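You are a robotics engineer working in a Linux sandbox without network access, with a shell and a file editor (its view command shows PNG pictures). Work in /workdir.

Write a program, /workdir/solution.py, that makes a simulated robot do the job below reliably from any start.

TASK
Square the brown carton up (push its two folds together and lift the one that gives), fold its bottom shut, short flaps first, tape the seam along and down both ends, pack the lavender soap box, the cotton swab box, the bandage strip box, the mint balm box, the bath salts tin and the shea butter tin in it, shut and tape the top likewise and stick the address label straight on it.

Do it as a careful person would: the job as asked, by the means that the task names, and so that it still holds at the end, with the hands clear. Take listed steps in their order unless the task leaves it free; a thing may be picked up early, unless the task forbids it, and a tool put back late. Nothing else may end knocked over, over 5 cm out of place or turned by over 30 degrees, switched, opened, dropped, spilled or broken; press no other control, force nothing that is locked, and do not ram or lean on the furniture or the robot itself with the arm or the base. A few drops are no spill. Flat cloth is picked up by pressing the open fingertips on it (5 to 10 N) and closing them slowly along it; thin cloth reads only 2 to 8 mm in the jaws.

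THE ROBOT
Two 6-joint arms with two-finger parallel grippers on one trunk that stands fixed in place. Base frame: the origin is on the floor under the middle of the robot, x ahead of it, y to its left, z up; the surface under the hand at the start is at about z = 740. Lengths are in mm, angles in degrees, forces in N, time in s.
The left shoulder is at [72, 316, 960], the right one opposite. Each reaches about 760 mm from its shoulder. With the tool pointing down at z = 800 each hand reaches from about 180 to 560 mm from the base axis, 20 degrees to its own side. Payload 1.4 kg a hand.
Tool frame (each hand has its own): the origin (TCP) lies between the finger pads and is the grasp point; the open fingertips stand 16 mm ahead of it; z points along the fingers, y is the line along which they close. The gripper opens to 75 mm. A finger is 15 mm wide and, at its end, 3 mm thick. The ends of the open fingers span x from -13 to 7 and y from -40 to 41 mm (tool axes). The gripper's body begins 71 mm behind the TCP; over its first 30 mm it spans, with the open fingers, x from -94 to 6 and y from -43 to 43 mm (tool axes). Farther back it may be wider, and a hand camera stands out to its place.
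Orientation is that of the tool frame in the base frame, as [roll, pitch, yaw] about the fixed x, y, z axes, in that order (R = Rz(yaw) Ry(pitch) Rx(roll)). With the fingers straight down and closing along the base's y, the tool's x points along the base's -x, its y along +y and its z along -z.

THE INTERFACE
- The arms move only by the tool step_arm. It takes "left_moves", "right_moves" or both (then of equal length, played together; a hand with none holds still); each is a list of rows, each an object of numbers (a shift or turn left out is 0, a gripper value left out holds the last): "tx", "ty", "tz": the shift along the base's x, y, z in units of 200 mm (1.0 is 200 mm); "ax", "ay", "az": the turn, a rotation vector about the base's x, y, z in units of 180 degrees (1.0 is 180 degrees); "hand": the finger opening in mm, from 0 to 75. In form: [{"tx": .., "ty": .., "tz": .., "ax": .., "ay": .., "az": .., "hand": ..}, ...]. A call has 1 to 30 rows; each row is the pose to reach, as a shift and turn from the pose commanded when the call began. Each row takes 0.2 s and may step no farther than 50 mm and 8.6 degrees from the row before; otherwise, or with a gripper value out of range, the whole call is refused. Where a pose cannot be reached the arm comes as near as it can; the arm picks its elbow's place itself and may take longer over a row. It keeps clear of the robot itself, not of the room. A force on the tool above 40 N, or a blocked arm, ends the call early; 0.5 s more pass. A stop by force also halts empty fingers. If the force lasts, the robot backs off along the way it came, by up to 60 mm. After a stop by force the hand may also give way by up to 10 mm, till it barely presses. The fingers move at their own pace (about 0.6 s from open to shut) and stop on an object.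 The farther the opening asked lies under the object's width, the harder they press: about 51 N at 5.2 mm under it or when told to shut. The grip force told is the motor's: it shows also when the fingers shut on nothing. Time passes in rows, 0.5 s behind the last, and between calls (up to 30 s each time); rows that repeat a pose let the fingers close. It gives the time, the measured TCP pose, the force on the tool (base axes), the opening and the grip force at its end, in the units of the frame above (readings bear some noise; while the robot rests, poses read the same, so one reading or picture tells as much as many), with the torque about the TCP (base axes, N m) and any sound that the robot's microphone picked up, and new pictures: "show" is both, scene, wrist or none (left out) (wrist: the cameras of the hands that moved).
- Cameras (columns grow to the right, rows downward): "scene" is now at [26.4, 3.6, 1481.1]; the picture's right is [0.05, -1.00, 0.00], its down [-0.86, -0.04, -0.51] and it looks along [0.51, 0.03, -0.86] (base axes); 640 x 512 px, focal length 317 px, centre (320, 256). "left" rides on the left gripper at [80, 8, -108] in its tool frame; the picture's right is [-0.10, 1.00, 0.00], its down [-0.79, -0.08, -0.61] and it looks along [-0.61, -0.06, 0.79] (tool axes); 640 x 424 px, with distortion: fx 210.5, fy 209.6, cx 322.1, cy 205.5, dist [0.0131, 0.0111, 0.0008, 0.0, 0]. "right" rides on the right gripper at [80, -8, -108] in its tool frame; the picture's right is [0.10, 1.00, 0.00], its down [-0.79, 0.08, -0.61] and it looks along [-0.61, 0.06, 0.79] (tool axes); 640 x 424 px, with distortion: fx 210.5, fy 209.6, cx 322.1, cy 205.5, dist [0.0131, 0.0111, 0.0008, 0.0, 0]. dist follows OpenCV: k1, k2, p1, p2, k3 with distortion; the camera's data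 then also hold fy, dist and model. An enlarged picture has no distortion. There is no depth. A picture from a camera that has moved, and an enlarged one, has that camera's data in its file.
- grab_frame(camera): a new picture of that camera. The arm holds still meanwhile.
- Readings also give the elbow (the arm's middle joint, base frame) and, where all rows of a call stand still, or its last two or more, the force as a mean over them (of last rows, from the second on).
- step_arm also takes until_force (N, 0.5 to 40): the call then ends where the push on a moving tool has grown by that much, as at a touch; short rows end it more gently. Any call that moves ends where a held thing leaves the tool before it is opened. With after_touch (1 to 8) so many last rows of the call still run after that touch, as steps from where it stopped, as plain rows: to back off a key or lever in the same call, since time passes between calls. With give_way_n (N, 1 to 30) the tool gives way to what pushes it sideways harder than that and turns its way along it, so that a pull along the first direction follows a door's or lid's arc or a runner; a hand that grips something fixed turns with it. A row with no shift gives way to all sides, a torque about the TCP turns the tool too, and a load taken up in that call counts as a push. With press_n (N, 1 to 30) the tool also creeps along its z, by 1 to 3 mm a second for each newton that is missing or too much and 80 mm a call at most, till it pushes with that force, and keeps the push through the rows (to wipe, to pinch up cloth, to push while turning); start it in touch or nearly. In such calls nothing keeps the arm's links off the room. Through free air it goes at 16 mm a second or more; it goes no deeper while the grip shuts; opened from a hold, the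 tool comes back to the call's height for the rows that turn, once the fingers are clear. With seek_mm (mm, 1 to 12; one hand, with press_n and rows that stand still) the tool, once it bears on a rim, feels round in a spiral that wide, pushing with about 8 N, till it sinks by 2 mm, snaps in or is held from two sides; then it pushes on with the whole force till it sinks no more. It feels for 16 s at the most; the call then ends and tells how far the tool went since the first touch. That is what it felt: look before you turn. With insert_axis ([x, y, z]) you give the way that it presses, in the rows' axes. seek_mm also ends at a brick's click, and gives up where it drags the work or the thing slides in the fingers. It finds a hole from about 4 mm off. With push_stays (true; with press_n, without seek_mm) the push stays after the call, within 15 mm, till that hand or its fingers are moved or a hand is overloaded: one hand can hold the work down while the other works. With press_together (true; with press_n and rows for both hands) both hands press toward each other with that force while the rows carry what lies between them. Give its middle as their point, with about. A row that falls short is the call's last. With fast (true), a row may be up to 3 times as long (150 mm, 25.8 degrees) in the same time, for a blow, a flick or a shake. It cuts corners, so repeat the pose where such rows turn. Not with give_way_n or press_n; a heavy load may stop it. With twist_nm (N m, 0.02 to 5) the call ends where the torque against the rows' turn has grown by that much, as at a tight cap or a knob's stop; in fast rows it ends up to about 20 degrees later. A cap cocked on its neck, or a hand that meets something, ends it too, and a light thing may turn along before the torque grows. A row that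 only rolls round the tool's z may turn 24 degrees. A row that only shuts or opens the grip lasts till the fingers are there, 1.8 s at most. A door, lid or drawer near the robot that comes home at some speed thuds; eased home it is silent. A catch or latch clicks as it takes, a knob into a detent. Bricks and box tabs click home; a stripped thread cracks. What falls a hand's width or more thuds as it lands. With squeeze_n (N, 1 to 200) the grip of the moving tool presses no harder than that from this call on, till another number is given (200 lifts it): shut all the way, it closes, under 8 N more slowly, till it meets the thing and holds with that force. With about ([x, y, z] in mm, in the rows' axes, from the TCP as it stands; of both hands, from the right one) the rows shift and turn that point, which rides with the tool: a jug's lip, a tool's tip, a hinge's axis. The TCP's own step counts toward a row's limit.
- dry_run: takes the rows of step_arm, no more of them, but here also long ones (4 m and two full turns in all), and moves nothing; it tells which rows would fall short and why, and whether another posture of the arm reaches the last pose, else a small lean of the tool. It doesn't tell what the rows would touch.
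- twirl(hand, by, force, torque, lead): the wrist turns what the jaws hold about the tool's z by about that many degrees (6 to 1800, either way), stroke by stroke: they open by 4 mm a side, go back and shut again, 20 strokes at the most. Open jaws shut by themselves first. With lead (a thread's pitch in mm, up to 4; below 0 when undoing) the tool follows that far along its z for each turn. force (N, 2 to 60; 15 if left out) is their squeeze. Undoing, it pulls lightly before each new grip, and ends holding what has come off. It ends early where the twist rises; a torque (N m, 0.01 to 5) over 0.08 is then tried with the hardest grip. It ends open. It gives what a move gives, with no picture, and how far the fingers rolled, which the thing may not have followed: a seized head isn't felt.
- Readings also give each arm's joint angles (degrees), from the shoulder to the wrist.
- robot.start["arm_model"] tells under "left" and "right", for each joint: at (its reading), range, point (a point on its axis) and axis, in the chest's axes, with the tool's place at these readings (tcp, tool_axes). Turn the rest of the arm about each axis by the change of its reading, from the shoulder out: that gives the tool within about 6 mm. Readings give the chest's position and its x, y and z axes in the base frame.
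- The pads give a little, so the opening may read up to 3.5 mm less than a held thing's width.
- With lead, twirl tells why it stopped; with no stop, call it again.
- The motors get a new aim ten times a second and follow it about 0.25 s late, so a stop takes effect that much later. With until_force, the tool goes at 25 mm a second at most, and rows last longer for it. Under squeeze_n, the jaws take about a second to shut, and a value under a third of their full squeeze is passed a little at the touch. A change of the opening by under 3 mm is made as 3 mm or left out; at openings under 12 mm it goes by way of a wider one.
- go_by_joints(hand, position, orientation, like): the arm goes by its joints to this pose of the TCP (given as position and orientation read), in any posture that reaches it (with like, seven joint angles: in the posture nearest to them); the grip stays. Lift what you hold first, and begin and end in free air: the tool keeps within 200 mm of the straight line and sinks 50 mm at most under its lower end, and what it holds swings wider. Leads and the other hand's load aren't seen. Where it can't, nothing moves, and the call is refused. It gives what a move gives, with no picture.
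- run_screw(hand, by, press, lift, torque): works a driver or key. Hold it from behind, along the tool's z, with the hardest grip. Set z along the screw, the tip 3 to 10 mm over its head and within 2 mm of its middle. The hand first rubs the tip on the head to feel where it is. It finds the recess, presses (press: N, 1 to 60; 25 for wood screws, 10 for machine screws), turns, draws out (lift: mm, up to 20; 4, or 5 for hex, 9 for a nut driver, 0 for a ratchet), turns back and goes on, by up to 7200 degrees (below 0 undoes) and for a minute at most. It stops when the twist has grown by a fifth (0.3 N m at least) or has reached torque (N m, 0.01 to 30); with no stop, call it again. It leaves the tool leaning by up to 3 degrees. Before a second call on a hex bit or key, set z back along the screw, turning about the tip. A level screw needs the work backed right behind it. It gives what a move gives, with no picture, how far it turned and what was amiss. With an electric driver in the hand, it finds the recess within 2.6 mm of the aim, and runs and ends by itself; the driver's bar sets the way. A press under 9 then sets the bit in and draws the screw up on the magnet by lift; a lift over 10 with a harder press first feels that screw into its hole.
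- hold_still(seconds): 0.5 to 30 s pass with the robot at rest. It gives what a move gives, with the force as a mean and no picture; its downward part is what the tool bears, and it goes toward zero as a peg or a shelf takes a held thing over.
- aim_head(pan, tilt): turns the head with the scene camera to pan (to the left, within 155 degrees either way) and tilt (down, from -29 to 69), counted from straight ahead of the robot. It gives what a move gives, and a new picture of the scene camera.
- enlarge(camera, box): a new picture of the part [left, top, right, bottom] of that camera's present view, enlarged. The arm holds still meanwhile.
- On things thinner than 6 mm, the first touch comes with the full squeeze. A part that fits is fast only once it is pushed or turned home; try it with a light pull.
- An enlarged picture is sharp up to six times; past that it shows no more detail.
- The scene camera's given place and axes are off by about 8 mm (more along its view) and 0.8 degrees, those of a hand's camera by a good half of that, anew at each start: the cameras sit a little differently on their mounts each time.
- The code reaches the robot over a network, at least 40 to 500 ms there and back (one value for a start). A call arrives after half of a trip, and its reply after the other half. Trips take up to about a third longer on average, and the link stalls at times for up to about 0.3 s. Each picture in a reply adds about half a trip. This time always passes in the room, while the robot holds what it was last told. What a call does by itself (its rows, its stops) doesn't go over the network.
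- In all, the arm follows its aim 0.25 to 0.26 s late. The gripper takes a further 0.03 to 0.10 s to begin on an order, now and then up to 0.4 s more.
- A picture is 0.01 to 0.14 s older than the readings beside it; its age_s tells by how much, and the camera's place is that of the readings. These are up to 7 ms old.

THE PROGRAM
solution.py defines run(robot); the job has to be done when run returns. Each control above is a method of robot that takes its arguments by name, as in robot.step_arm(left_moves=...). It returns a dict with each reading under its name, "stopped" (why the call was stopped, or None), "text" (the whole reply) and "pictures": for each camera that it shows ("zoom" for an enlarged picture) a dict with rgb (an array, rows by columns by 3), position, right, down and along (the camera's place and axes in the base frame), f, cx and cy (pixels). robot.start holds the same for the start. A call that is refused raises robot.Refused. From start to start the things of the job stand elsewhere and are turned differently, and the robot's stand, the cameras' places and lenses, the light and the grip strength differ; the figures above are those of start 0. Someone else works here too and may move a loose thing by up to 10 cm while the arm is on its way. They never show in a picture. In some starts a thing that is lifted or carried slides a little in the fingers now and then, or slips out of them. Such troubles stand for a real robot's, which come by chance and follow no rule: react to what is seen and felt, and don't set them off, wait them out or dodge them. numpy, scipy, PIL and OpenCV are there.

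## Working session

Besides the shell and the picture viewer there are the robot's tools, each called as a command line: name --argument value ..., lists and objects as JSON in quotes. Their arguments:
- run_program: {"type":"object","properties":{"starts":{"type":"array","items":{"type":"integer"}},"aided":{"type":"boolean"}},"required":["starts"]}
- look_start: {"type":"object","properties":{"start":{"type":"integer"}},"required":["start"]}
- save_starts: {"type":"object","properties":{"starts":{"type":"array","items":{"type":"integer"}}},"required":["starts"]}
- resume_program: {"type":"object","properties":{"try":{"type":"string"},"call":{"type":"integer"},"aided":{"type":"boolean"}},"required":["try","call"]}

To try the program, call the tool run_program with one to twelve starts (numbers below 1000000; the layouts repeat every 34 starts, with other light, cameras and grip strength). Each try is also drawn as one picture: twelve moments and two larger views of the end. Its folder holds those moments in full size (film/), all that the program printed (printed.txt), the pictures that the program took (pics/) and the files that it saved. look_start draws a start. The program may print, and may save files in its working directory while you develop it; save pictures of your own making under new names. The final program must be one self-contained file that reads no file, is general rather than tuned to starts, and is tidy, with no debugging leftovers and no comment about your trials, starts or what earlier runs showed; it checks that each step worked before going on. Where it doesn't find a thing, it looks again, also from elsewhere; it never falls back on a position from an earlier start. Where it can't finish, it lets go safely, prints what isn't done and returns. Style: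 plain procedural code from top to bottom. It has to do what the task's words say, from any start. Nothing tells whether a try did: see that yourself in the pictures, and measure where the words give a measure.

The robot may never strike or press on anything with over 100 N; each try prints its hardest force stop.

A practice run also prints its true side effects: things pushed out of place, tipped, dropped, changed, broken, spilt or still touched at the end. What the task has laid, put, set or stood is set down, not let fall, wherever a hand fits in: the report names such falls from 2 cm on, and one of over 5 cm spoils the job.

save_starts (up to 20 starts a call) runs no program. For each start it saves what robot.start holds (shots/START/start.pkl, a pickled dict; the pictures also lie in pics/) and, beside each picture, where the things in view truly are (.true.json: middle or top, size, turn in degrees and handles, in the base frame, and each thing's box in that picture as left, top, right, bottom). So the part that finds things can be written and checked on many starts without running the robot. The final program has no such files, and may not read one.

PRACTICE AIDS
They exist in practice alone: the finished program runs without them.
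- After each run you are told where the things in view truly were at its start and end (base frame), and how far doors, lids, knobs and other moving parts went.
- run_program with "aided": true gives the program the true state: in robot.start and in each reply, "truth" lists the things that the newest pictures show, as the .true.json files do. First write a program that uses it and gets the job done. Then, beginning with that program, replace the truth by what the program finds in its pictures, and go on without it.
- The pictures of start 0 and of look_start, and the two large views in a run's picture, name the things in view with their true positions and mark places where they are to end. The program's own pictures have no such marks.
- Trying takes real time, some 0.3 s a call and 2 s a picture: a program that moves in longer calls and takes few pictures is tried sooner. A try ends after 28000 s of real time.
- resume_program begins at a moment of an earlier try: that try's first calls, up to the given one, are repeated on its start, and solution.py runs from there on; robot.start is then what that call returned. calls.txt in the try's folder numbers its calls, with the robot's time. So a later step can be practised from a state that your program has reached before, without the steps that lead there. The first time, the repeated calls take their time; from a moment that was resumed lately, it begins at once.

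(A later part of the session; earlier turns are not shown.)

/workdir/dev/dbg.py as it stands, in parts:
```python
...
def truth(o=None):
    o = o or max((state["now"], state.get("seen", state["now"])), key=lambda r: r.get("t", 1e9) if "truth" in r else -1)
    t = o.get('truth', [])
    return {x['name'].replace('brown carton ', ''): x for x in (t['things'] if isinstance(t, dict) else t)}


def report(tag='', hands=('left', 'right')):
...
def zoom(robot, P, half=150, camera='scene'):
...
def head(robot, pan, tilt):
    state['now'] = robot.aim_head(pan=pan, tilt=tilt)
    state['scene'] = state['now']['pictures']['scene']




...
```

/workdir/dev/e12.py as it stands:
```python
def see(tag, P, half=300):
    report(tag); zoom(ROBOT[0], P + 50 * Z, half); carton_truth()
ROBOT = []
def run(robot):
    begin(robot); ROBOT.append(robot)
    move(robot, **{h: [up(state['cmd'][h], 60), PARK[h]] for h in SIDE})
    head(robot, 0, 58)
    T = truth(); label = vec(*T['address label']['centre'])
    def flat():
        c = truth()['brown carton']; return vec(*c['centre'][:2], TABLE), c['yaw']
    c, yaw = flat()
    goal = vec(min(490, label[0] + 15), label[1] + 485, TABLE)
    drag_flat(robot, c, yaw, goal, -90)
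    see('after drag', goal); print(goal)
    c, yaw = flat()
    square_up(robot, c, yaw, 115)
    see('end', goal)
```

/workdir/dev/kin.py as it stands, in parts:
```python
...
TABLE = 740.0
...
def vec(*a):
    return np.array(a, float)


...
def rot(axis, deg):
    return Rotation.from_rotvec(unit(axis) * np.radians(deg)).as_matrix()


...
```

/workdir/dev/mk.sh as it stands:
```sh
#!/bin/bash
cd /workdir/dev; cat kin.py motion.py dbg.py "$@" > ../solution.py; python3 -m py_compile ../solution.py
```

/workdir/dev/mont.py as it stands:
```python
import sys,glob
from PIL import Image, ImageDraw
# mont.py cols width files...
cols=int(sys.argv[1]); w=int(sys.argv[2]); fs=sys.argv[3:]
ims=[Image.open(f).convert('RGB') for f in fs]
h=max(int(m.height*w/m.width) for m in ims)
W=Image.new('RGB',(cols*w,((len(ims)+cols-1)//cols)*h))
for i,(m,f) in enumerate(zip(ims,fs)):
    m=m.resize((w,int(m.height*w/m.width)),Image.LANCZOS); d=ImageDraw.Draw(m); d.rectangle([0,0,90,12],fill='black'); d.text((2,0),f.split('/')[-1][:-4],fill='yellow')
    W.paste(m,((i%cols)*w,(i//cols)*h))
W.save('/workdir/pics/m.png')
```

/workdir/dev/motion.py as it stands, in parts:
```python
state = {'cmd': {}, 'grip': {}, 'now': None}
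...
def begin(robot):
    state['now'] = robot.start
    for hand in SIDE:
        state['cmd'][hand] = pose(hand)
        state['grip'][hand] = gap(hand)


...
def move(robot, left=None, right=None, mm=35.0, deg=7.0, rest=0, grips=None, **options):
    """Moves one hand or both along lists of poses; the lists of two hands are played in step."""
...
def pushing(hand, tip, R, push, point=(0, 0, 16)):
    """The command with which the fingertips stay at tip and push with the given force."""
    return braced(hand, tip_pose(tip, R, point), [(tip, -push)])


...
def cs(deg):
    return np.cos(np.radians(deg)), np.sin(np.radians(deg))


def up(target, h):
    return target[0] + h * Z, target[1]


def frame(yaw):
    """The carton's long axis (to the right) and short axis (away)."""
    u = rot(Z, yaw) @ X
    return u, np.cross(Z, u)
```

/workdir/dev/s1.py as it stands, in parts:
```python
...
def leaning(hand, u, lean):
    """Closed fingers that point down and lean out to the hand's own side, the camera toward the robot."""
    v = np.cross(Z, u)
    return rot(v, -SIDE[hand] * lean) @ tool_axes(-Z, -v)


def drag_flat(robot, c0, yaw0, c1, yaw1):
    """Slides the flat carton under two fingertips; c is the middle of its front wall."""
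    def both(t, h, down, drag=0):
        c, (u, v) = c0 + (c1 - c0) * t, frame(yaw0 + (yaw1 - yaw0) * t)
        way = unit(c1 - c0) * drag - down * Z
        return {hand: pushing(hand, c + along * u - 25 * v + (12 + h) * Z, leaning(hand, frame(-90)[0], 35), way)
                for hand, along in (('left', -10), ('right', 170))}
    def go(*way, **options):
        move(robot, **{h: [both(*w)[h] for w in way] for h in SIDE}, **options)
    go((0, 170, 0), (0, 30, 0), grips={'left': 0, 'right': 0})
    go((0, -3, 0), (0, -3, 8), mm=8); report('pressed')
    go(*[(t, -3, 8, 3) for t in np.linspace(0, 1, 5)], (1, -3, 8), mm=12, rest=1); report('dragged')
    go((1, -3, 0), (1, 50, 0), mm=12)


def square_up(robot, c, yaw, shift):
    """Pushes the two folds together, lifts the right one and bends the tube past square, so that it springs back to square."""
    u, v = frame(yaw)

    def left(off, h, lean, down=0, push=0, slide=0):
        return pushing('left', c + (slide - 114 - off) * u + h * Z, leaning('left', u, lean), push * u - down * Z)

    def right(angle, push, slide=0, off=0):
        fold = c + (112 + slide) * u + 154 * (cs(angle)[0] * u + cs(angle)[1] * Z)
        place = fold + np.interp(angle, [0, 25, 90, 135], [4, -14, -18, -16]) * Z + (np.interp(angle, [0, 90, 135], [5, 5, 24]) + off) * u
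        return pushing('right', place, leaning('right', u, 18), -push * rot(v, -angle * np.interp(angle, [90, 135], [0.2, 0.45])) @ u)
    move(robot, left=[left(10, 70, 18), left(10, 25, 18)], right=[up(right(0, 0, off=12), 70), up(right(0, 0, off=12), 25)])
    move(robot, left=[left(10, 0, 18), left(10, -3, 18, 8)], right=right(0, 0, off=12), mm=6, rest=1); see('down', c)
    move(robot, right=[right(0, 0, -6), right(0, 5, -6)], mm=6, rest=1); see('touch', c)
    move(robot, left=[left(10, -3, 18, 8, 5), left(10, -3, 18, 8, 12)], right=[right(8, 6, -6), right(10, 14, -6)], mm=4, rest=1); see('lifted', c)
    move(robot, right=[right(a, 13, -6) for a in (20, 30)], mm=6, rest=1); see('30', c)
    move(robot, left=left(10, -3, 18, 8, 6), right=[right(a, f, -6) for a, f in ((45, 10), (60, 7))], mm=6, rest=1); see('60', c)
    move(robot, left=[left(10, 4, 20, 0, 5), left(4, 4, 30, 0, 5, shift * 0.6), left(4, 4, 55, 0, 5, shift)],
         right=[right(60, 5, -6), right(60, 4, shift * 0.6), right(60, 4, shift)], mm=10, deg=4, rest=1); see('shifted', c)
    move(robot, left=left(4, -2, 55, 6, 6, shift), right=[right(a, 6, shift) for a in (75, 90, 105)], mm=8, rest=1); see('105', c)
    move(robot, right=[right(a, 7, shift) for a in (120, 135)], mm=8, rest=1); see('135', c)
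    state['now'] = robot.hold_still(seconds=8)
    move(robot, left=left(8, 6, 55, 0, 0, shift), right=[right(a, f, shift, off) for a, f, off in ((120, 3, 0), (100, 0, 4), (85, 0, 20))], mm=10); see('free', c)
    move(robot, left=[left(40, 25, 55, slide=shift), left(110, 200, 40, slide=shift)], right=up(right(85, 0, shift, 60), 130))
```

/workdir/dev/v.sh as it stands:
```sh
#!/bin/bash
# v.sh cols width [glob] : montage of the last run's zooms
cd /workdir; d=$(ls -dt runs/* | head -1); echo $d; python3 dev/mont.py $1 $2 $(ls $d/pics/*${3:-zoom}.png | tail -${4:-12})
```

View /workdir/pics/m.png

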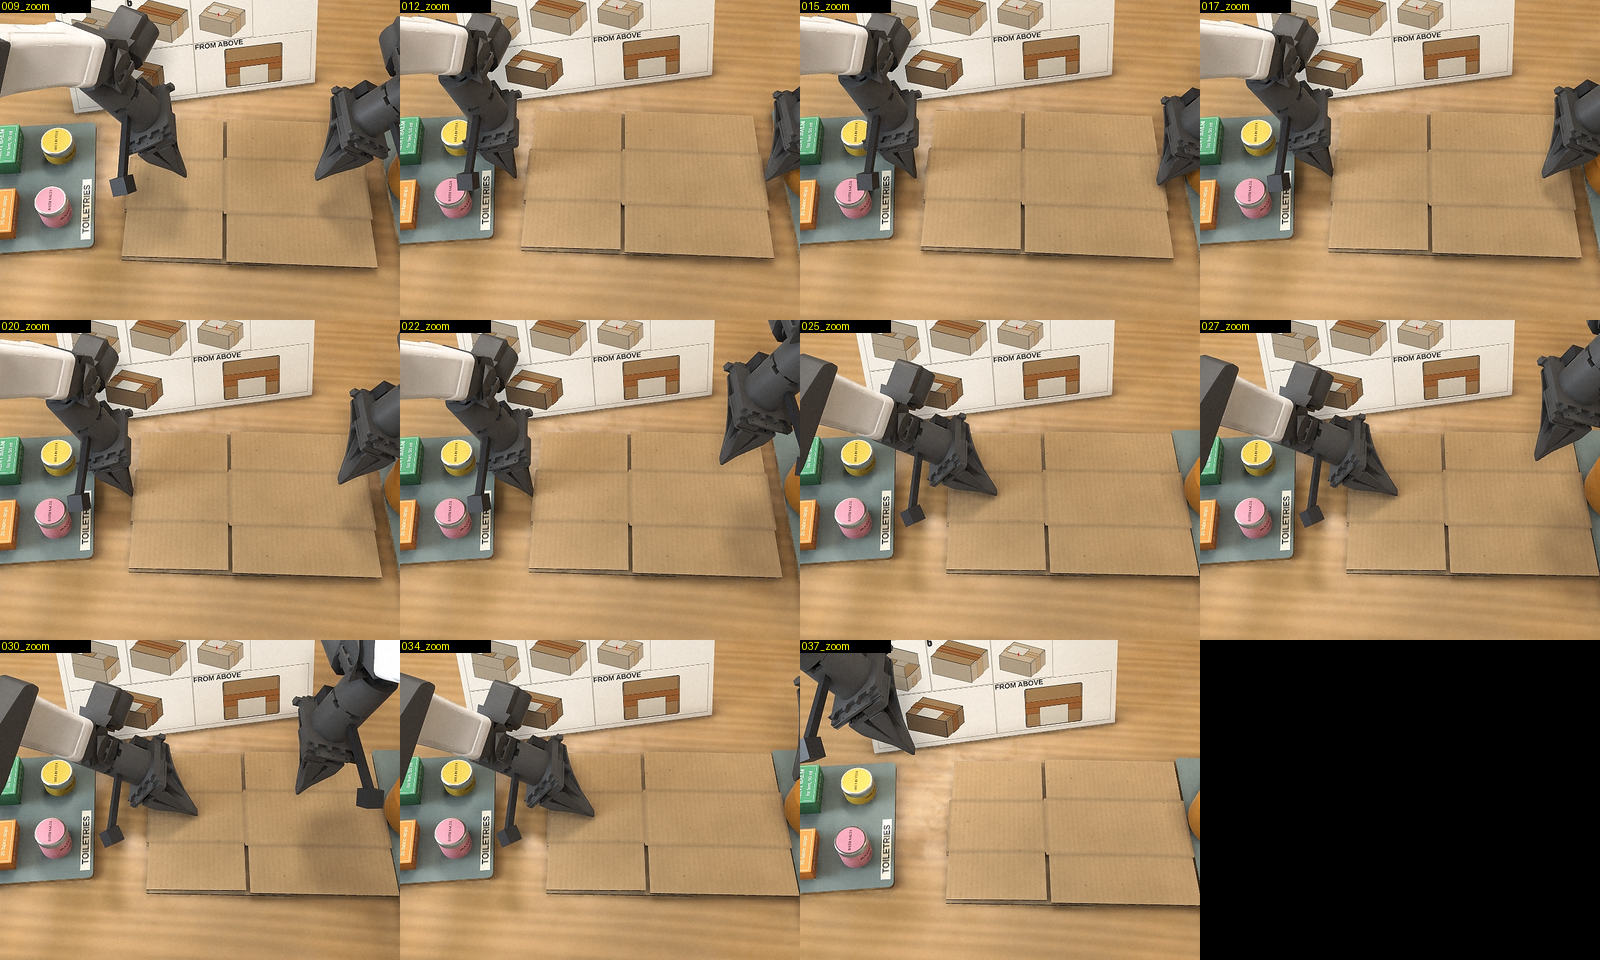

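```bash
cd /workdir/dev; python3 - <<'E'
s=open('s1.py').read()
i=s.index("        return pushing('right', place"); 
s=s[:i]+'''        return pushing('right', place, leaning('right', u, np.interp(angle, [0, 20], [9, 22])), -push * rot(v, -angle * np.interp(angle, [90, 135], [0.2, 0.45])) @ u)
    move(robot, left=[left(10, 90, 9), left(10, 25, 9)], right=[up(right(0, 0, off=12), 90), up(right(0, 0, off=12), 25)])
    move(robot, left=[left(10, 0, 9), left(10, -3, 9, 10)], right=right(0, 0, off=12), mm=6, rest=1); see('down', c)
    move(robot, right=[right(0, 0, -8), right(0, 7, -8)], mm=6, rest=1); see('touch', c)
    move(robot, left=left(10, -3, 9, 12, 6), right=[right(8, 8, -8), right(12, 14, -8)], mm=4, rest=1); see('lifted', c)
    move(robot, right=[right(a, 13, -8) for a in (20, 30)], mm=6, rest=1); see('30', c)
    move(robot, left=left(10, -3, 9, 10, 4), right=[right(a, f, -8) for a, f in ((45, 10), (55, 7))], mm=6, rest=1); see('55', c)
    move(robot, left=[left(10, 4, 12, 0, 5), left(4, 4, 25, 0, 5, shift * 0.6), left(4, 4, 55, 0, 5, shift)],
         right=[right(55, 5, -6), right(60, 4, shift * 0.6), right(70, 4, shift)], mm=10, deg=4, rest=1); see('shifted', c)
'''+s[s.index("    move(robot, left=left(4, -2, 55"):]
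s=s.replace("[4, -14, -18, -16]","[1, -14, -18, -16]").replace("(t, -3, 8, 3)","(t, -2, 6, 5)").replace("(0, -3, 0), (0, -3, 8)","(0, -2, 0), (0, -2, 6)").replace("(1, -3, 8), mm","(1, -2, 6, 3), mm")
open('s1.py','w').write(s)
E
sed -i 's/label\[1\] + 485/label[1] + 495/' e12.py; ./mk.sh s1.py e12.py
```

```text
(no output)
```

run_program --starts '[25]' --aided true

```text
start 25: the program ran to its end; ended at 59 s after 29 calls; force stops 3, the hardest at 47 N; side effects: none; picture: runs/044_start25/film.png
truly, at the start (base frame, mm): brown carton middle [318.0, -38.0, 742.0], turned -85.0 degrees; lavender soap box middle [360.0, 359.0, 763.0], turned 5.0 degrees; brown carton inside top [276.0, -41.0, 818.0], turned -85.0 degrees; cotton swab box middle [470.0, 369.0, 764.0], turned 5.0 degrees; bandage strip box middle [368.0, 275.0, 762.0], turned 5.0 degrees; mint balm box middle [477.0, 285.0, 766.0], turned 5.0 degrees; bath salts tin middle [375.0, 195.0, 773.0], turned 5.0 degrees; shea butter tin middle [485.0, 205.0, 766.0], turned 5.0 degrees; address label middle [430.0, -498.0, 824.0], turned -90.0 degrees; toiletries work board middle [423.0, 275.0, 744.0], turned 5.0 degrees; brown carton front bottom flap middle [232.0, -45.0, 742.0], turned to 0.0 degrees (shut 90.0, open 0.0); brown carton left bottom flap middle [233.0, -10.0, 748.0], turned to 0.0 degrees (shut 90.0, open 0.0); brown carton left wall middle [315.0, -3.0, 748.0], turned to 2.0 degrees (shut 90.0, open 0.0); brown carton back bottom flap middle [244.0, -194.0, 751.0], turned to 0.0 degrees (shut 90.0, open 0.0); brown carton back wall middle [330.0, -187.0, 751.0], turned to 178.0 degrees (shut 90.0, open 0.0); brown carton front top flap middle [404.0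, -31.0, 742.0], turned to 0.0 degrees (shut 90.0, open 0.0)
truly, at the end (base frame, mm): brown carton middle [447.0, -49.0, 742.0], turned -90.0 degrees; lavender soap box middle [360.0, 359.0, 763.0], turned 5.0 degrees; brown carton inside top [405.0, -49.0, 818.0], turned -90.0 degrees; cotton swab box middle [470.0, 369.0, 764.0], turned 5.0 degrees; bandage strip box middle [368.0, 275.0, 762.0], turned 5.0 degrees; mint balm box middle [477.0, 285.0, 766.0], turned 5.0 degrees; bath salts tin middle [375.0, 195.0, 773.0], turned 5.0 degrees; shea butter tin middle [485.0, 205.0, 766.0], turned 5.0 degrees; address label middle [430.0, -498.0, 824.0], turned -90.0 degrees; brown carton left wall middle [447.0, -14.0, 748.0], turned to 2.0 degrees (shut 90.0, open 0.0); red tape gun middle [403.0, -372.0, 778.0], turned 0.0 degrees; brown carton left bottom flap middle [365.0, -14.0, 748.0], turned to 0.2 degrees (shut 90.0, open 0.0); brown carton left top flap middle [530.0, -14.0, 748.0], turned to 0.3 degrees (shut 90.0, open 0.0); toiletries work board middle [423.0, 275.0, 744.0], turned 5.0 degrees; brown carton front bottom flap middle [361.0, -49.0, 742.0], turned to 0.2 degrees (shut 90.0, open 0.0); brown carton front top flap middle [534.0, -49.0, 742.0], turned to 0.1 degrees (shut 90.0, open 0.0)
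truly, parts that move: brown carton front bottom flap turns from 90 (shut) to 0 (open) degrees: 0 at the start, 0 to 0.2 on the way, 0.2 at the end; brown carton left bottom flap turns from 90 (shut) to 0 (open) degrees: 0 at the start, 0 to 0.2 on the way, 0.2 at the end; brown carton left wall turns from 90 (shut) to 0 (open) degrees: 2 at the start, 2 to 2.1 on the way, 2 at the end; brown carton back bottom flap turns from 90 (shut) to 0 (open) degrees: 0 at the start, 0 to 0.4 on the way, 0.4 at the end; brown carton back wall turns from 90 (shut) to 0 (open) degrees: 178 at the start, 177.9 to 178 on the way, 178 at the end; brown carton front top flap turns from 90 (shut) to 0 (open) degrees: 0 at the start, 0 to 0.1 on the way, 0.1 at the end; brown carton left top flap turns from 90 (shut) to 0 (open) degrees: 0 at the start, 0 to 0.3 on the way, 0.3 at the end; brown carton back top flap turns from 90 (shut) to 0 (open) degrees: 0 at the start, 0 to 0.4 on the way, 0.4 at the end
bbf=0 
[28.1] lifted | l p[443. 117. 755.] e[-6. 10.  8.] a[ 2.  1. -0.] F[ 2.  7. 15.] g0 | r p[ 444. -251.  783.] e[  1. -26. -12.] a[-8. -1.  1.] F[  3. -10.  -1.] g0
   T: c[445.0, 10.0, 748.0] y-90.0 t3 sz[220.0, 96.0, 4.0] lw=2 ltf=0 lbf=0 bw=178 ftf=0 fbf=0 
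[30.7] 30 | l p[443. 117. 755.] e[-6. 11.  8.] a[ 2.  1. -1.] F[ 2.  6. 17.] g0 | r p[ 446. -247.  816.] e[  4. -31. -15.] a[-9. -2.  2.] F[  1. -15.   0.] g0
   T: c[446.0, 11.0, 758.0] y-89.0 t9 sz[220.0, 96.0, 4.0] lw=2 ltf=0 lbf=0 bw=178 ftf=0 fbf=0 
[33.6] 55 | l p[444. 118. 755.] e[-4.  6.  8.] a[ 1.  1. -1.] F[-0.  4. 14.] g0 | r p[ 448. -234.  856.] e[  3. -45. -14.] a[-13.  -2.   2.] F[  1. -18.   3.] g0
   T: c[446.0, 13.0, 770.0] y-89.0 t15 sz[220.0, 96.0, 4.0] lw=2 ltf=0 lbf=0 bw=178 ftf=0 fbf=0 bbf=0 
[37.3] shifted | l p[444.  79. 757.] e[0. 0. 0.] a[0. 0. 0.] F[-3.  2.  5.] g0 | r p[ 446. -279.  875.] e[0. 0. 0.] a[0. 0. 0.] F[ 1. -4.  3.] g0 STOP stopped in row 13 (left hand): the force on the tool passed its limit at 47 N (the readings are from after the stop); the commanded pose is now the measured one
   T: c[447.0, -29.0, 777.0] y-90.0 t18 sz[220.0, 96.0, 4.0] lw=2 ltf=0 lbf=0 bw=178 ftf=0 fbf=0 
[39.2] 105 | l p[444.  80. 756.] e[0. 0. 0.] a[0. 0. 0.] F[-0.  5.  6.] g0 | r p[ 446. -281.  877.] e[0. 0. 0.] a[0. 0. 0.] F[-1.  0.  0.] g0 STOP stopped in row 5 (left hand): the force on the tool passed its limit at 47 N (the readings are from after the stop); the commanded pose is now the measured one
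   T: c[447.0, -35.0, 742.0] y-90.0 t0 sz[220.0, 96.0, 4.0] lw=2 ltf=0 lbf=0 ftf=0 fbf=0 bw=178 
[44.1] 135 | l p[444.  80. 757.] e[0. 0. 0.] a[ 0. -0.  0.] F[1. 5. 8.] g0 | r p[ 446. -147.  845.] e[-1.  2.  0.] a[1. 0. 0.] F[-3. -1.  0.] g0
   T: c[447.0, -35.0, 742.0] y-90.0 t0 sz[220.0, 96.0, 4.0] lw=2 bw=178 ltf=0 lbf=0 bbf=0 btf=0 ftf=0 
[54.9] free | l p[445.  64. 755.] e[0. 0. 0.] a[0. 0. 0.] F[3. 4. 5.] g0 | r p[ 446. -162.  860.] e[0. 0. 0.] a[0. 0. 0.] F[ 0. -0.  1.] g0 STOP stopped in row 6 (left hand): the force on the tool passed its limit at 46 N (the readings are from after the stop); the commanded pose is now the measured one
   T: c[448.0, -50.0, 742.0] y-90.0 t0 sz[220.0, 96.0, 4.0] lw=2 bw=178 ltf=0 lbf=0 bbf=0 btf=0 ftf=0 
[58.2] end | l p[443. 109. 948.] e[-2. -5. -4.] a[-1.  1.  0.] F[ 0. -1. -1.] g0 | r p[ 447. -316. 1017.] e[ 2. -0. -4.] a[-0.  0. -0.] F[ 2. -1.  1.] g0
   T: c[447.0, -49.0, 742.0] y-90.0 t0 sz[220.0, 96.0, 4.0] lw=2 lbf=0 ltf=0 fbf=0 ftf=0
```

```bash
cd /workdir; dev/v.sh 4 350 zoom 12; head -8 $(ls -dt runs/* | head -1)/printed.txt | cut -c1-190
```

```text
runs/044_start25
[11.6] pressed | l p[291. -22. 768.] e[  0. -11.  14.] a[-4.  1. -0.] F[ 4.  6. 18.] g0 | r p[ 308. -221.  765.] e[-2.  6.  9.] a[ 3.  2. -1.] F[ 3. -6. 16.] g0
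[15.3] dragged | l p[427.  17. 766.] e[ -5. -10.  13.] a[-4.  2. -0.] F[-5.  2. 10.] g0 | r p[ 422. -183.  766.] e[-11.   5.  10.] a[ 2.  4. -1.] F[-0. -4. 11.] g0
[17.3] after drag | l p[419.  16. 814.] e[-1. -0. -1.] a[-0.  0.  0.] F[ 2. -1. -2.] g0 | r p[ 420. -181.  814.] e[-0.  1. -1.] a[0. 0. 0.] F[ 2. -0. -3.] g0
   T: c[445.0, -5.0, 742.0] y-90.0 t0 sz[220.0, 96.0, 4.0] lw=2 bw=178 lbf=0 bbf=0 fbf=0 ltf=0 btf=0 
[445.  -3. 740.]
[21.8] down | l p[444. 121. 754.] e[-2. -6. 10.] a[-2.  1.  0.] F[ 1.  0. 16.] g0 | r p[ 445. -284.  762.] e[0. 7. 5.] a[ 1.  0. -1.] F[0. 3. 6.] g0
   T: c[445.0, -5.0, 742.0] y-90.0 t0 sz[220.0, 96.0, 4.0] lw=2 lbf=0 ltf=0 bw=178 btf=0 
[24.6] touch | l p[444. 121. 754.] e[-2. -6. 10.] a[-2.  1.  0.] F[ 1. -1. 15.] g0 | r p[ 445. -252.  760.] e[ 0. -5. -1.] a[-2. -0.  0.] F[ 0. -3.  1.] g0
```

View /workdir/pics/m.png

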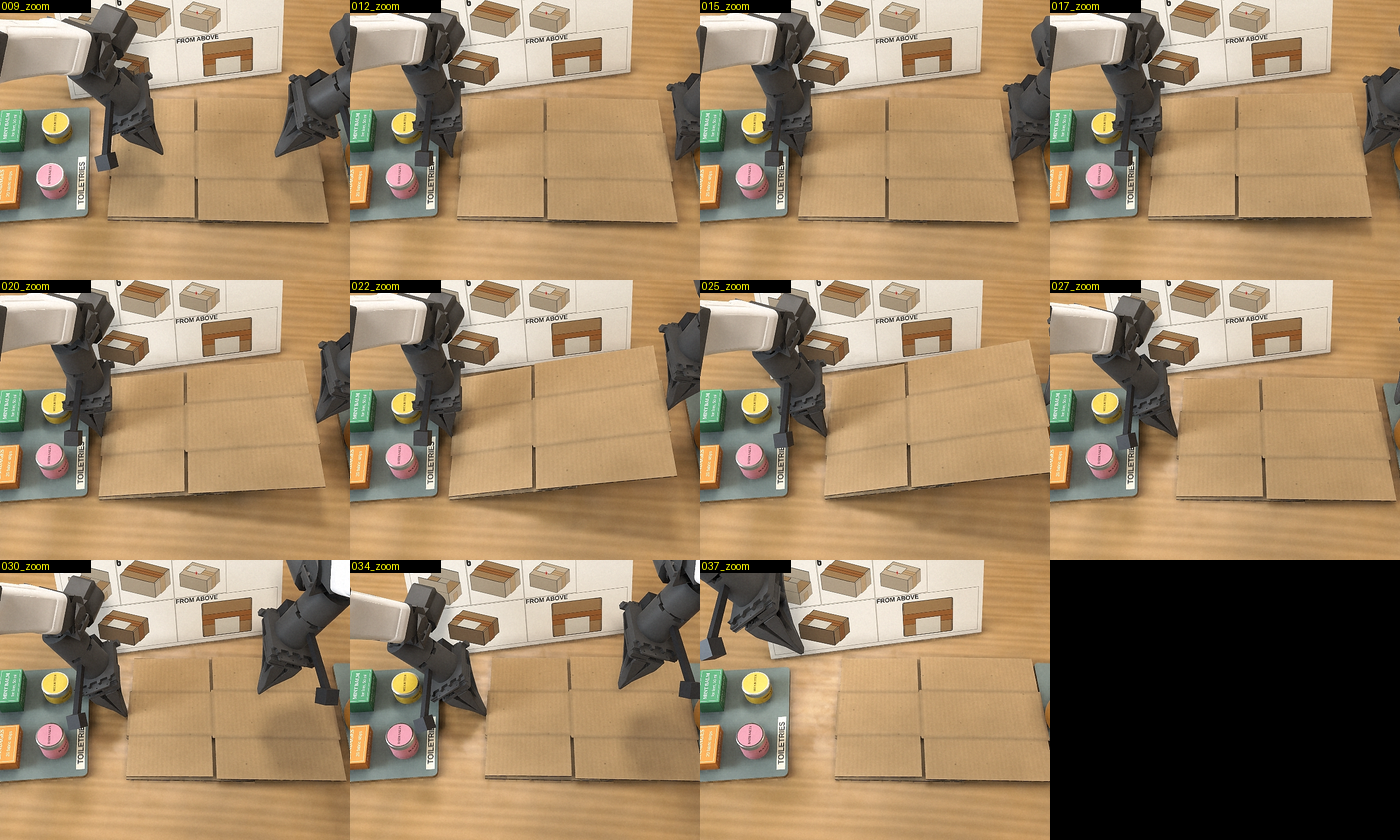

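```bash
cd /workdir; head -14 runs/044_start25/calls.txt | tr '\n' ';'; cd dev; cat > e13.py <<'E'
def see(tag, P, half=300):
    report(tag); zoom(ROBOT[0], P + 50 * Z, half); T = truth(); c = T.get('brown carton', {}); print('    ', c.get('centre'), c.get('tilt'), [T[k]['now'] for k in ('left wall', 'right wall', 'back wall') if k in T])
    return T['left wall']['now'] if 'left wall' in T else 180 - T['back wall']['now']
ROBOT = []
def run(robot):
    begin(robot); ROBOT.append(robot)
    head(robot, 0, 58)
    c = truth()['brown carton']; u, v = frame(c['yaw']); c = vec(*c['centre'][:2], TABLE)
    def L(h, down=0, push=0, lean=22, off=6):
        return pushing('left', c - (114 + off) * u + h * Z, leaning('left', u, lean), push * u - down * Z)
    def R(h, push=0, off=0, lean=6):
        return pushing('right', c + (268 + off) * u + h * Z, leaning('right', u, lean), -push * u)
    move(robot, left=[L(90), L(20)], right=[R(90, off=12), R(20, off=12)])
    move(robot, left=[L(0), L(-2, 6)], right=R(2, off=12), mm=6, rest=1)
    move(robot, right=R(2, 3, -8), mm=6, rest=1); see('touch', c)
    for f in (8, 14, 20, 26, 31):
        move(robot, left=L(-1, 5, f), right=R(3, f, -8), mm=5, rest=1)
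        if see(f'{f}', c) > 6: break
    for h in (10, 20, 35, 55):
        move(robot, right=R(h, f, -8), mm=5, rest=1)
        if see(f'h {h}', c) > 30: break
E
./mk.sh s1.py e13.py
```

```text
1 3.6 s step_arm;2 4.9 s aim_head;3 9.7 s step_arm;4 11.6 s step_arm;5 15.3 s step_arm;6 17.3 s step_arm;7 17.5 s enlarge;8 19.5 s step_arm;9 21.8 s step_arm;10 22.0 s enlarge;11 24.6 s step_arm;12 24.7 s enlarge;13 28.1 s step_arm;14 28.3 s enlarge;
```

resume_program --try "044_start25" --call 7 --aided true

```text
start 25: the program ran to its end; ended at 47 s after 23 calls; force stops 0; side effects: care carton right is still touched; care carton left is still touched; picture: runs/045_start25/film.png
truly, at the start (base frame, mm): brown carton middle [318.0, -38.0, 742.0], turned -85.0 degrees; lavender soap box middle [360.0, 359.0, 763.0], turned 5.0 degrees; brown carton inside top [276.0, -41.0, 818.0], turned -85.0 degrees; cotton swab box middle [470.0, 369.0, 764.0], turned 5.0 degrees; bandage strip box middle [368.0, 275.0, 762.0], turned 5.0 degrees; mint balm box middle [477.0, 285.0, 766.0], turned 5.0 degrees; bath salts tin middle [375.0, 195.0, 773.0], turned 5.0 degrees; shea butter tin middle [485.0, 205.0, 766.0], turned 5.0 degrees; address label middle [430.0, -498.0, 824.0], turned -90.0 degrees; toiletries work board middle [423.0, 275.0, 744.0], turned 5.0 degrees; brown carton front bottom flap middle [232.0, -45.0, 742.0], turned to 0.0 degrees (shut 90.0, open 0.0); brown carton left bottom flap middle [233.0, -10.0, 748.0], turned to 0.0 degrees (shut 90.0, open 0.0); brown carton left wall middle [315.0, -3.0, 748.0], turned to 2.0 degrees (shut 90.0, open 0.0); brown carton back bottom flap middle [244.0, -194.0, 751.0], turned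 to 0.0 degrees (shut 90.0, open 0.0); brown carton back wall middle [330.0, -187.0, 751.0], turned to 178.0 degrees (shut 90.0, open 0.0); brown carton front top flap middle [404.0, -31.0, 742.0], turned to 0.0 degrees (shut 90.0, open 0.0)
truly, at the end (base frame, mm): brown carton middle [443.0, 27.0, 742.0], turned -90.0 degrees; lavender soap box middle [360.0, 359.0, 763.0], turned 5.0 degrees; brown carton inside top [401.0, 27.0, 819.0], turned -90.0 degrees; cotton swab box middle [470.0, 369.0, 764.0], turned 5.0 degrees; bandage strip box middle [368.0, 275.0, 762.0], turned 5.0 degrees; mint balm box middle [477.0, 285.0, 766.0], turned 5.0 degrees; bath salts tin middle [375.0, 195.0, 773.0], turned 5.0 degrees; shea butter tin middle [485.0, 205.0, 766.0], turned 5.0 degrees; brown carton left wall middle [443.0, 68.0, 774.0], turned to 22.6 degrees (shut 90.0, open 0.0); brown carton right wall middle [443.0, -154.0, 771.0], turned to 22.6 degrees (shut 90.0, open 0.0); brown carton left top flap middle [526.0, 68.0, 774.0], turned to 0.0 degrees (shut 90.0, open 0.0); brown carton left bottom flap middle [361.0, 68.0, 774.0], turned to 0.2 degrees (shut 90.0, open 0.0); brown carton back wall middle [443.0, -112.0, 803.0], turned to 157.4 degrees (shut 90.0, open 0.0); brown carton right bottom flap middle [361.0, -153.0, 771.0], turned to 0.1 degrees (shut 90.0, open 0.0); toiletries work board middle [423.0, 275.0, 744.0], turned 5.0 degrees; brown carton front top flap middle [530.0, 27.0, 742.0], turned to 0.0 degrees (shut 90.0, open 0.0)
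truly, parts that move: brown carton front bottom flap turns from 90 (shut) to 0 (open) degrees: 0 at the start, 0 to 0.2 on the way, 0.2 at the end; brown carton left bottom flap turns from 90 (shut) to 0 (open) degrees: 0 at the start, 0 to 0.2 on the way, 0.2 at the end; brown carton left wall turns from 90 (shut) to 0 (open) degrees: 2 at the start, 2 to 22.6 on the way, 22.6 at the end; brown carton back bottom flap turns from 90 (shut) to 0 (open) degrees: 0 at the start, 0 to 0 on the way, 0 at the end; brown carton back wall turns from 90 (shut) to 0 (open) degrees: 178 at the start, 157.4 to 178 on the way, 157.4 at the end; brown carton front top flap turns from 90 (shut) to 0 (open) degrees: 0 at the start, 0 to 0 on the way, 0 at the end; brown carton left top flap turns from 90 (shut) to 0 (open) degrees: 0 at the start, 0 to 0 on the way, 0 at the end; brown carton back top flap turns from 90 (shut) to 0 (open) degrees: 0 at the start, 0 to 0 on the way, 0 at the end
[25.2] touch | l p[446. 121. 755.] e[ 1. -7.  8.] a[-2.  0.  0.] F[ 1.  1. 10.] g0 | r p[ 445. -259.  760.] e[ 0. -3.  1.] a[-1. -0.  0.] F[-1. -0.  0.] g0
     [445.0, 3.0, 742.0] 0 [2.0, 178.0]
[27.6] 8 | l p[445. 116. 756.] e[-2. 15. -1.] a[ 4.  0. -0.] F[2. 9. 7.] g0 | r p[ 447. -254.  761.] e[  2. -14.  -2.] a[-4. -0.  1.] F[-3. -4.  0.] g0
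     [445.0, 7.0, 743.0] 0 [2.0, 178.0]
[29.8] 14 | l p[445. 114. 757.] e[-2. 30. -9.] a[ 8. -0. -0.] F[ 1. 16.  5.] g0 | r p[ 445. -252.  761.] e[  1. -32.  -7.] a[-9. -1.  1.] F[ -1. -12.  -2.] g0
     [445.0, 7.0, 742.0] 0 [2.0, 178.0]
[32.0] 20 | l p[445. 112. 758.] e[ -1.  45. -17.] a[13. -1. -0.] F[-2. 21.  6.] g0 | r p[ 446. -249.  762.] e[  3. -49. -12.] a[-14.  -2.   2.] F[ -0. -17.  -0.] g0
     [445.0, 7.0, 743.0] 0 [2.0, 178.0]
[34.1] 26 | l p[444. 110. 758.] e[ -0.  59. -28.] a[18. -2.  0.] F[ 2. 26.  6.] g0 | r p[ 447. -247.  762.] e[  5. -65. -19.] a[-19.  -3.   3.] F[ -2. -24.   0.] g0
     [445.0, 7.0, 743.0] 0 [2.0, 178.0]
[36.6] 31 | l p[444. 117. 756.] e[0. 0. 0.] a[0. 0. 0.] F[0. 3. 2.] g0 | r p[ 448. -255.  761.] e[0. 0. 0.] a[0. 0. 0.] F[-1. -2. -1.] g0 STOP stopped in row 5 (right hand): the arm was blocked; the commanded pose is now the measured one
     [445.0, 6.0, 742.0] 0 [2.0, 178.0]
[41.8] h 10 | l p[444. 133. 756.] e[-1. 16. -1.] a[ 4.  0. -1.] F[ 2. 13. 12.] g0 | r p[ 443. -227.  767.] e[  2. -61. -29.] a[-18.  -3.   2.] F[  3. -26.   0.] g0
     [443.0, 26.0, 742.0] 0 [3.7, 176.3]
[43.3] h 20 | l p[443. 134. 756.] e[-1. 16. -1.] a[ 4. -0. -1.] F[ 2. 13. 11.] g0 | r p[ 443. -226.  775.] e[  2. -60. -30.] a[-18.  -3.   2.] F[  1. -24.  -1.] g0
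     [443.0, 27.0, 742.0] 0 [6.6, 173.4]
[45.2] h 35 | l p[444. 134. 756.] e[-1. 17. -1.] a[ 4. -0. -1.] F[ 2. 13. 10.] g0 | r p[ 443. -224.  792.] e[  2. -57. -28.] a[-18.  -2.   2.] F[  1. -24.   1.] g0
     [443.0, 27.0, 742.0] 0 [13.3, 166.7]
[47.1] h 55 | l p[443. 134. 756.] e[-1. 17. -1.] a[ 4. -0. -1.] F[ 2. 12. 11.] g0 | r p[ 443. -218.  814.] e[  3. -52. -26.] a[-16.  -2.   2.] F[  2. -24.   6.] g0
     [443.0, 27.0, 742.0] 0 [22.6, 157.4]
```

```bash
cd /workdir/dev
python3 - <<'E'
s=open('s1.py').read()
i=s.index("    def right(angle")
s=s[:i]+'''    def right(angle, push, slide=0, off=0):
        fold = c + (112 + slide) * u + 154 * (cs(angle)[0] * u + cs(angle)[1] * Z)
        place = fold + np.interp(angle, [0, 40, 90, 135], [2, -8, -18, -16]) * Z + (np.interp(angle, [0, 90, 135], [2, 5, 24]) + off) * u
        way = -rot(v, -angle * np.interp(angle, [90, 135], [0.2, 0.45])) @ u
        return pushing('right', place, leaning('right', u, np.interp(angle, [10, 60], [6, 20])), push * way)
    move(robot, left=[left(6, 90, 22), left(6, 20, 22)], right=[up(right(0, 0, off=12), 90), up(right(0, 0, off=12), 20)])
    move(robot, left=[left(6, 0, 22), left(6, -2, 22, 6)], right=right(0, 0, off=12), mm=6, rest=1)
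    move(robot, right=right(0, 3, -8), mm=6)
    move(robot, left=left(6, -1, 22, 5, 23), right=right(0, 24, -8), mm=6, rest=1); see('squeezed', c)
    move(robot, right=right(9, 24, -8), mm=3, rest=1); see('9', c)
    stages = ((20, 19), (35, 11), (50, 7), (68, 5))
    move(robot, left=[left(6, -1, 22, 5, f) for _, f in stages], right=[right(a, f, -8) for a, f in stages], mm=7, rest=1); see('68', c)
    move(robot, left=[left(4, 14, 22, 0, 4), left(0, 14, 30, 0, 4, shift * 0.6), left(0, 14, 55, 0, 4, shift)],
         right=[right(68, 4, -6), right(68, 4, shift * 0.6), right(72, 4, shift)], mm=10, deg=4, rest=1); see('shifted', c)
    move(robot, left=left(2, 9, 55, 0, 6, shift), right=[right(a, 6, shift) for a in (75, 90, 105)], mm=8, rest=1); see('105', c)
    move(robot, right=[right(a, 7, shift) for a in (120, 135)], mm=8, rest=1); see('135', c)
    state['now'] = robot.hold_still(seconds=8)
    move(robot, left=left(8, 10, 55, 0, 0, shift), right=[right(a, f, shift, off) for a, f, off in ((120, 3, 0), (100, 0, 4), (85, 0, 20))], mm=10); see('free', c)
    move(robot, left=[left(40, 30, 55, slide=shift), left(110, 200, 40, slide=shift)], right=up(right(85, 0, shift, 60), 130))
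'''
open('s1.py','w').write(s)
s=open('e13.py').read()
s=s[:s.index("    c = truth()['brown carton']; u")]+'''    c = truth()['brown carton']
    square_up(robot, vec(*c['centre'][:2], TABLE), c['yaw'], 115)
    see('end', vec(450, -100, 740))
'''
s=s.replace("    return T['left wall']['now'] if 'left wall' in T else 180 - T['back wall']['now']\n","")
open('e13.py','w').write(s)
E
./mk.sh s1.py e13.py
```

```text
(no output)
```

resume_program --try "044_start25" --call 7 --aided true

```text
start 25: the program ran to its end; ended at 63 s after 21 calls; force stops 0; side effects: none; picture: runs/046_start25/film.png
truly, at the start (base frame, mm): brown carton middle [318.0, -38.0, 742.0], turned -85.0 degrees; lavender soap box middle [360.0, 359.0, 763.0], turned 5.0 degrees; brown carton inside top [276.0, -41.0, 818.0], turned -85.0 degrees; cotton swab box middle [470.0, 369.0, 764.0], turned 5.0 degrees; bandage strip box middle [368.0, 275.0, 762.0], turned 5.0 degrees; mint balm box middle [477.0, 285.0, 766.0], turned 5.0 degrees; bath salts tin middle [375.0, 195.0, 773.0], turned 5.0 degrees; shea butter tin middle [485.0, 205.0, 766.0], turned 5.0 degrees; address label middle [430.0, -498.0, 824.0], turned -90.0 degrees; toiletries work board middle [423.0, 275.0, 744.0], turned 5.0 degrees; brown carton front bottom flap middle [232.0, -45.0, 742.0], turned to 0.0 degrees (shut 90.0, open 0.0); brown carton left bottom flap middle [233.0, -10.0, 748.0], turned to 0.0 degrees (shut 90.0, open 0.0); brown carton left wall middle [315.0, -3.0, 748.0], turned to 2.0 degrees (shut 90.0, open 0.0); brown carton back bottom flap middle [244.0, -194.0, 751.0], turned to 0.0 degrees (shut 90.0, open 0.0); brown carton back wall middle [330.0, -187.0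, 751.0], turned to 178.0 degrees (shut 90.0, open 0.0); brown carton front top flap middle [404.0, -31.0, 742.0], turned to 0.0 degrees (shut 90.0, open 0.0)
truly, at the end (base frame, mm): brown carton middle [442.0, -120.0, 742.0], turned -90.0 degrees; lavender soap box middle [360.0, 359.0, 763.0], turned 5.0 degrees; brown carton inside top [400.0, -120.0, 818.0], turned -90.0 degrees; cotton swab box middle [470.0, 369.0, 764.0], turned 5.0 degrees; bandage strip box middle [368.0, 275.0, 762.0], turned 5.0 degrees; mint balm box middle [477.0, 285.0, 766.0], turned 5.0 degrees; bath salts tin middle [375.0, 195.0, 773.0], turned 5.0 degrees; shea butter tin middle [485.0, 205.0, 766.0], turned 5.0 degrees; address label middle [430.0, -498.0, 824.0], turned -90.0 degrees; brown carton left wall middle [442.0, -6.0, 819.0], turned to 91.7 degrees (shut 90.0, open 0.0); brown carton left top flap middle [525.0, -6.0, 819.0], turned to 0.0 degrees (shut 90.0, open 0.0); brown carton left bottom flap middle [360.0, -6.0, 819.0], turned to 0.0 degrees (shut 90.0, open 0.0); brown carton right wall middle [443.0, -229.0, 819.0], turned to 91.7 degrees (shut 90.0, open 0.0); brown carton right top flap middle [525.0, -229.0, 819.0], turned to -0.0 degrees (shut 90.0, open 0.0); brown carton right bottom flap middle [360.0, -230.0, 819.0], turned to -0.0 degrees (shut 90.0, open 0.0); brown carton back wall middle [442.0, -115.0, 895.0], turned to 88.3 degrees (shut 90.0, open 0.0)
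truly, parts that move: brown carton front bottom flap turns from 90 (shut) to 0 (open) degrees: 0 at the start, 0 to 0.2 on the way, 0.2 at the end; brown carton left bottom flap turns from 90 (shut) to 0 (open) degrees: 0 at the start, 0 to 0 on the way, 0 at the end; brown carton left wall turns from 90 (shut) to 0 (open) degrees: 2 at the start, 2 to 135 on the way, 91.7 at the end; brown carton back bottom flap turns from 90 (shut) to 0 (open) degrees: 0 at the start, 0 to 0 on the way, 0 at the end; brown carton back wall turns from 90 (shut) to 0 (open) degrees: 178 at the start, 45 to 178 on the way, 88.3 at the end; brown carton front top flap turns from 90 (shut) to 0 (open) degrees: 0 at the start, 0 to 0 on the way, 0 at the end; brown carton left top flap turns from 90 (shut) to 0 (open) degrees: 0 at the start, 0 to 0 on the way, 0 at the end; brown carton back top flap turns from 90 (shut) to 0 (open) degrees: 0 at the start, 0 to 0 on the way, 0 at the end
[28.5] squeezed | l p[443. 111. 758.] e[ -3.  52. -22.] a[15. -1. -1.] F[-1. 25.  5.] g0 | r p[ 446. -248.  761.] e[  4. -60. -16.] a[-17.  -3.   2.] F[ -2. -23.   1.] g0
     [444.0, 6.0, 742.0] 0 [2.1, 177.9]
[31.2] 9 | l p[443. 110. 758.] e[ -3.  52. -22.] a[15. -1. -1.] F[ 0. 25.  4.] g0 | r p[ 447. -246.  781.] e[  4. -60. -17.] a[-17.  -2.   3.] F[  0. -23.  -1.] g0
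     [444.0, 6.0, 742.0] 0 [9.4, 170.6]
[35.8] 68 | l p[443. 117. 756.] e[-3.  6.  2.] a[ 1.  0. -1.] F[3. 4. 6.] g0 | r p[ 444. -180.  888.] e[ -1. -18.   1.] a[-5. -0.  0.] F[-1. -9. 10.] g0
     [443.0, 4.0, 742.0] 0 [62.4, 62.4, 117.6]
[40.3] shifted | l p[446.  10. 758.] e[  2.   9. -10.] a[ 4. -1.  1.] F[0. 5. 1.] g0 | r p[ 444. -288.  891.] e[ -1. -10.   1.] a[-3. -0.  0.] F[-4. -2.  5.] g0
     [443.0, -106.0, 743.0] 1 [64.3, 115.7]
[43.7] 105 | l p[444.   5. 760.] e[ 1.  4. -5.] a[ 2. -1.  0.] F[-4.  3.  0.] g0 | r p[ 443. -194.  893.] e[-2.  1.  4.] a[ 1.  0. -1.] F[-0. -1.  2.] g0
     [442.0, -113.0, 747.0] 3 [107.8, 107.8, 72.2]
[46.8] 135 | l p[445.   7. 756.] e[ 1.  6. -9.] a[ 3. -1.  1.] F[-1.  4. -4.] g0 | r p[ 443. -156.  856.] e[-3. -8. 11.] a[-1.  1. -0.] F[-2. -8. 18.] g0
     [442.0, -124.0, 750.0] 4 [135.0, 135.0, 45.0]
[59.5] free | l p[446.  15. 757.] e[ 1.  0. -2.] a[ 1. -0.  0.] F[-0. -1. -2.] g0 | r p[ 446. -276.  893.] e[ 1. -0.  2.] a[-0. -0. -0.] F[-5.  0. -0.] g0
     [442.0, -120.0, 742.0] 0 [91.7, 91.7]
[62.4] end | l p[445. 114. 950.] e[ 0. -1. -2.] a[-0.  0.  0.] F[-0.  0. -2.] g0 | r p[ 448. -317. 1019.] e[ 3. -1. -2.] a[-0. -0. -0.] F[ 1.  0. -0.] g0
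     [442.0, -120.0, 742.0] 0 [91.7, 91.7, 88.3]
```

```bash
cd /workdir; dev/v.sh 4 350 zoom 8
```

```text
runs/046_start25
```

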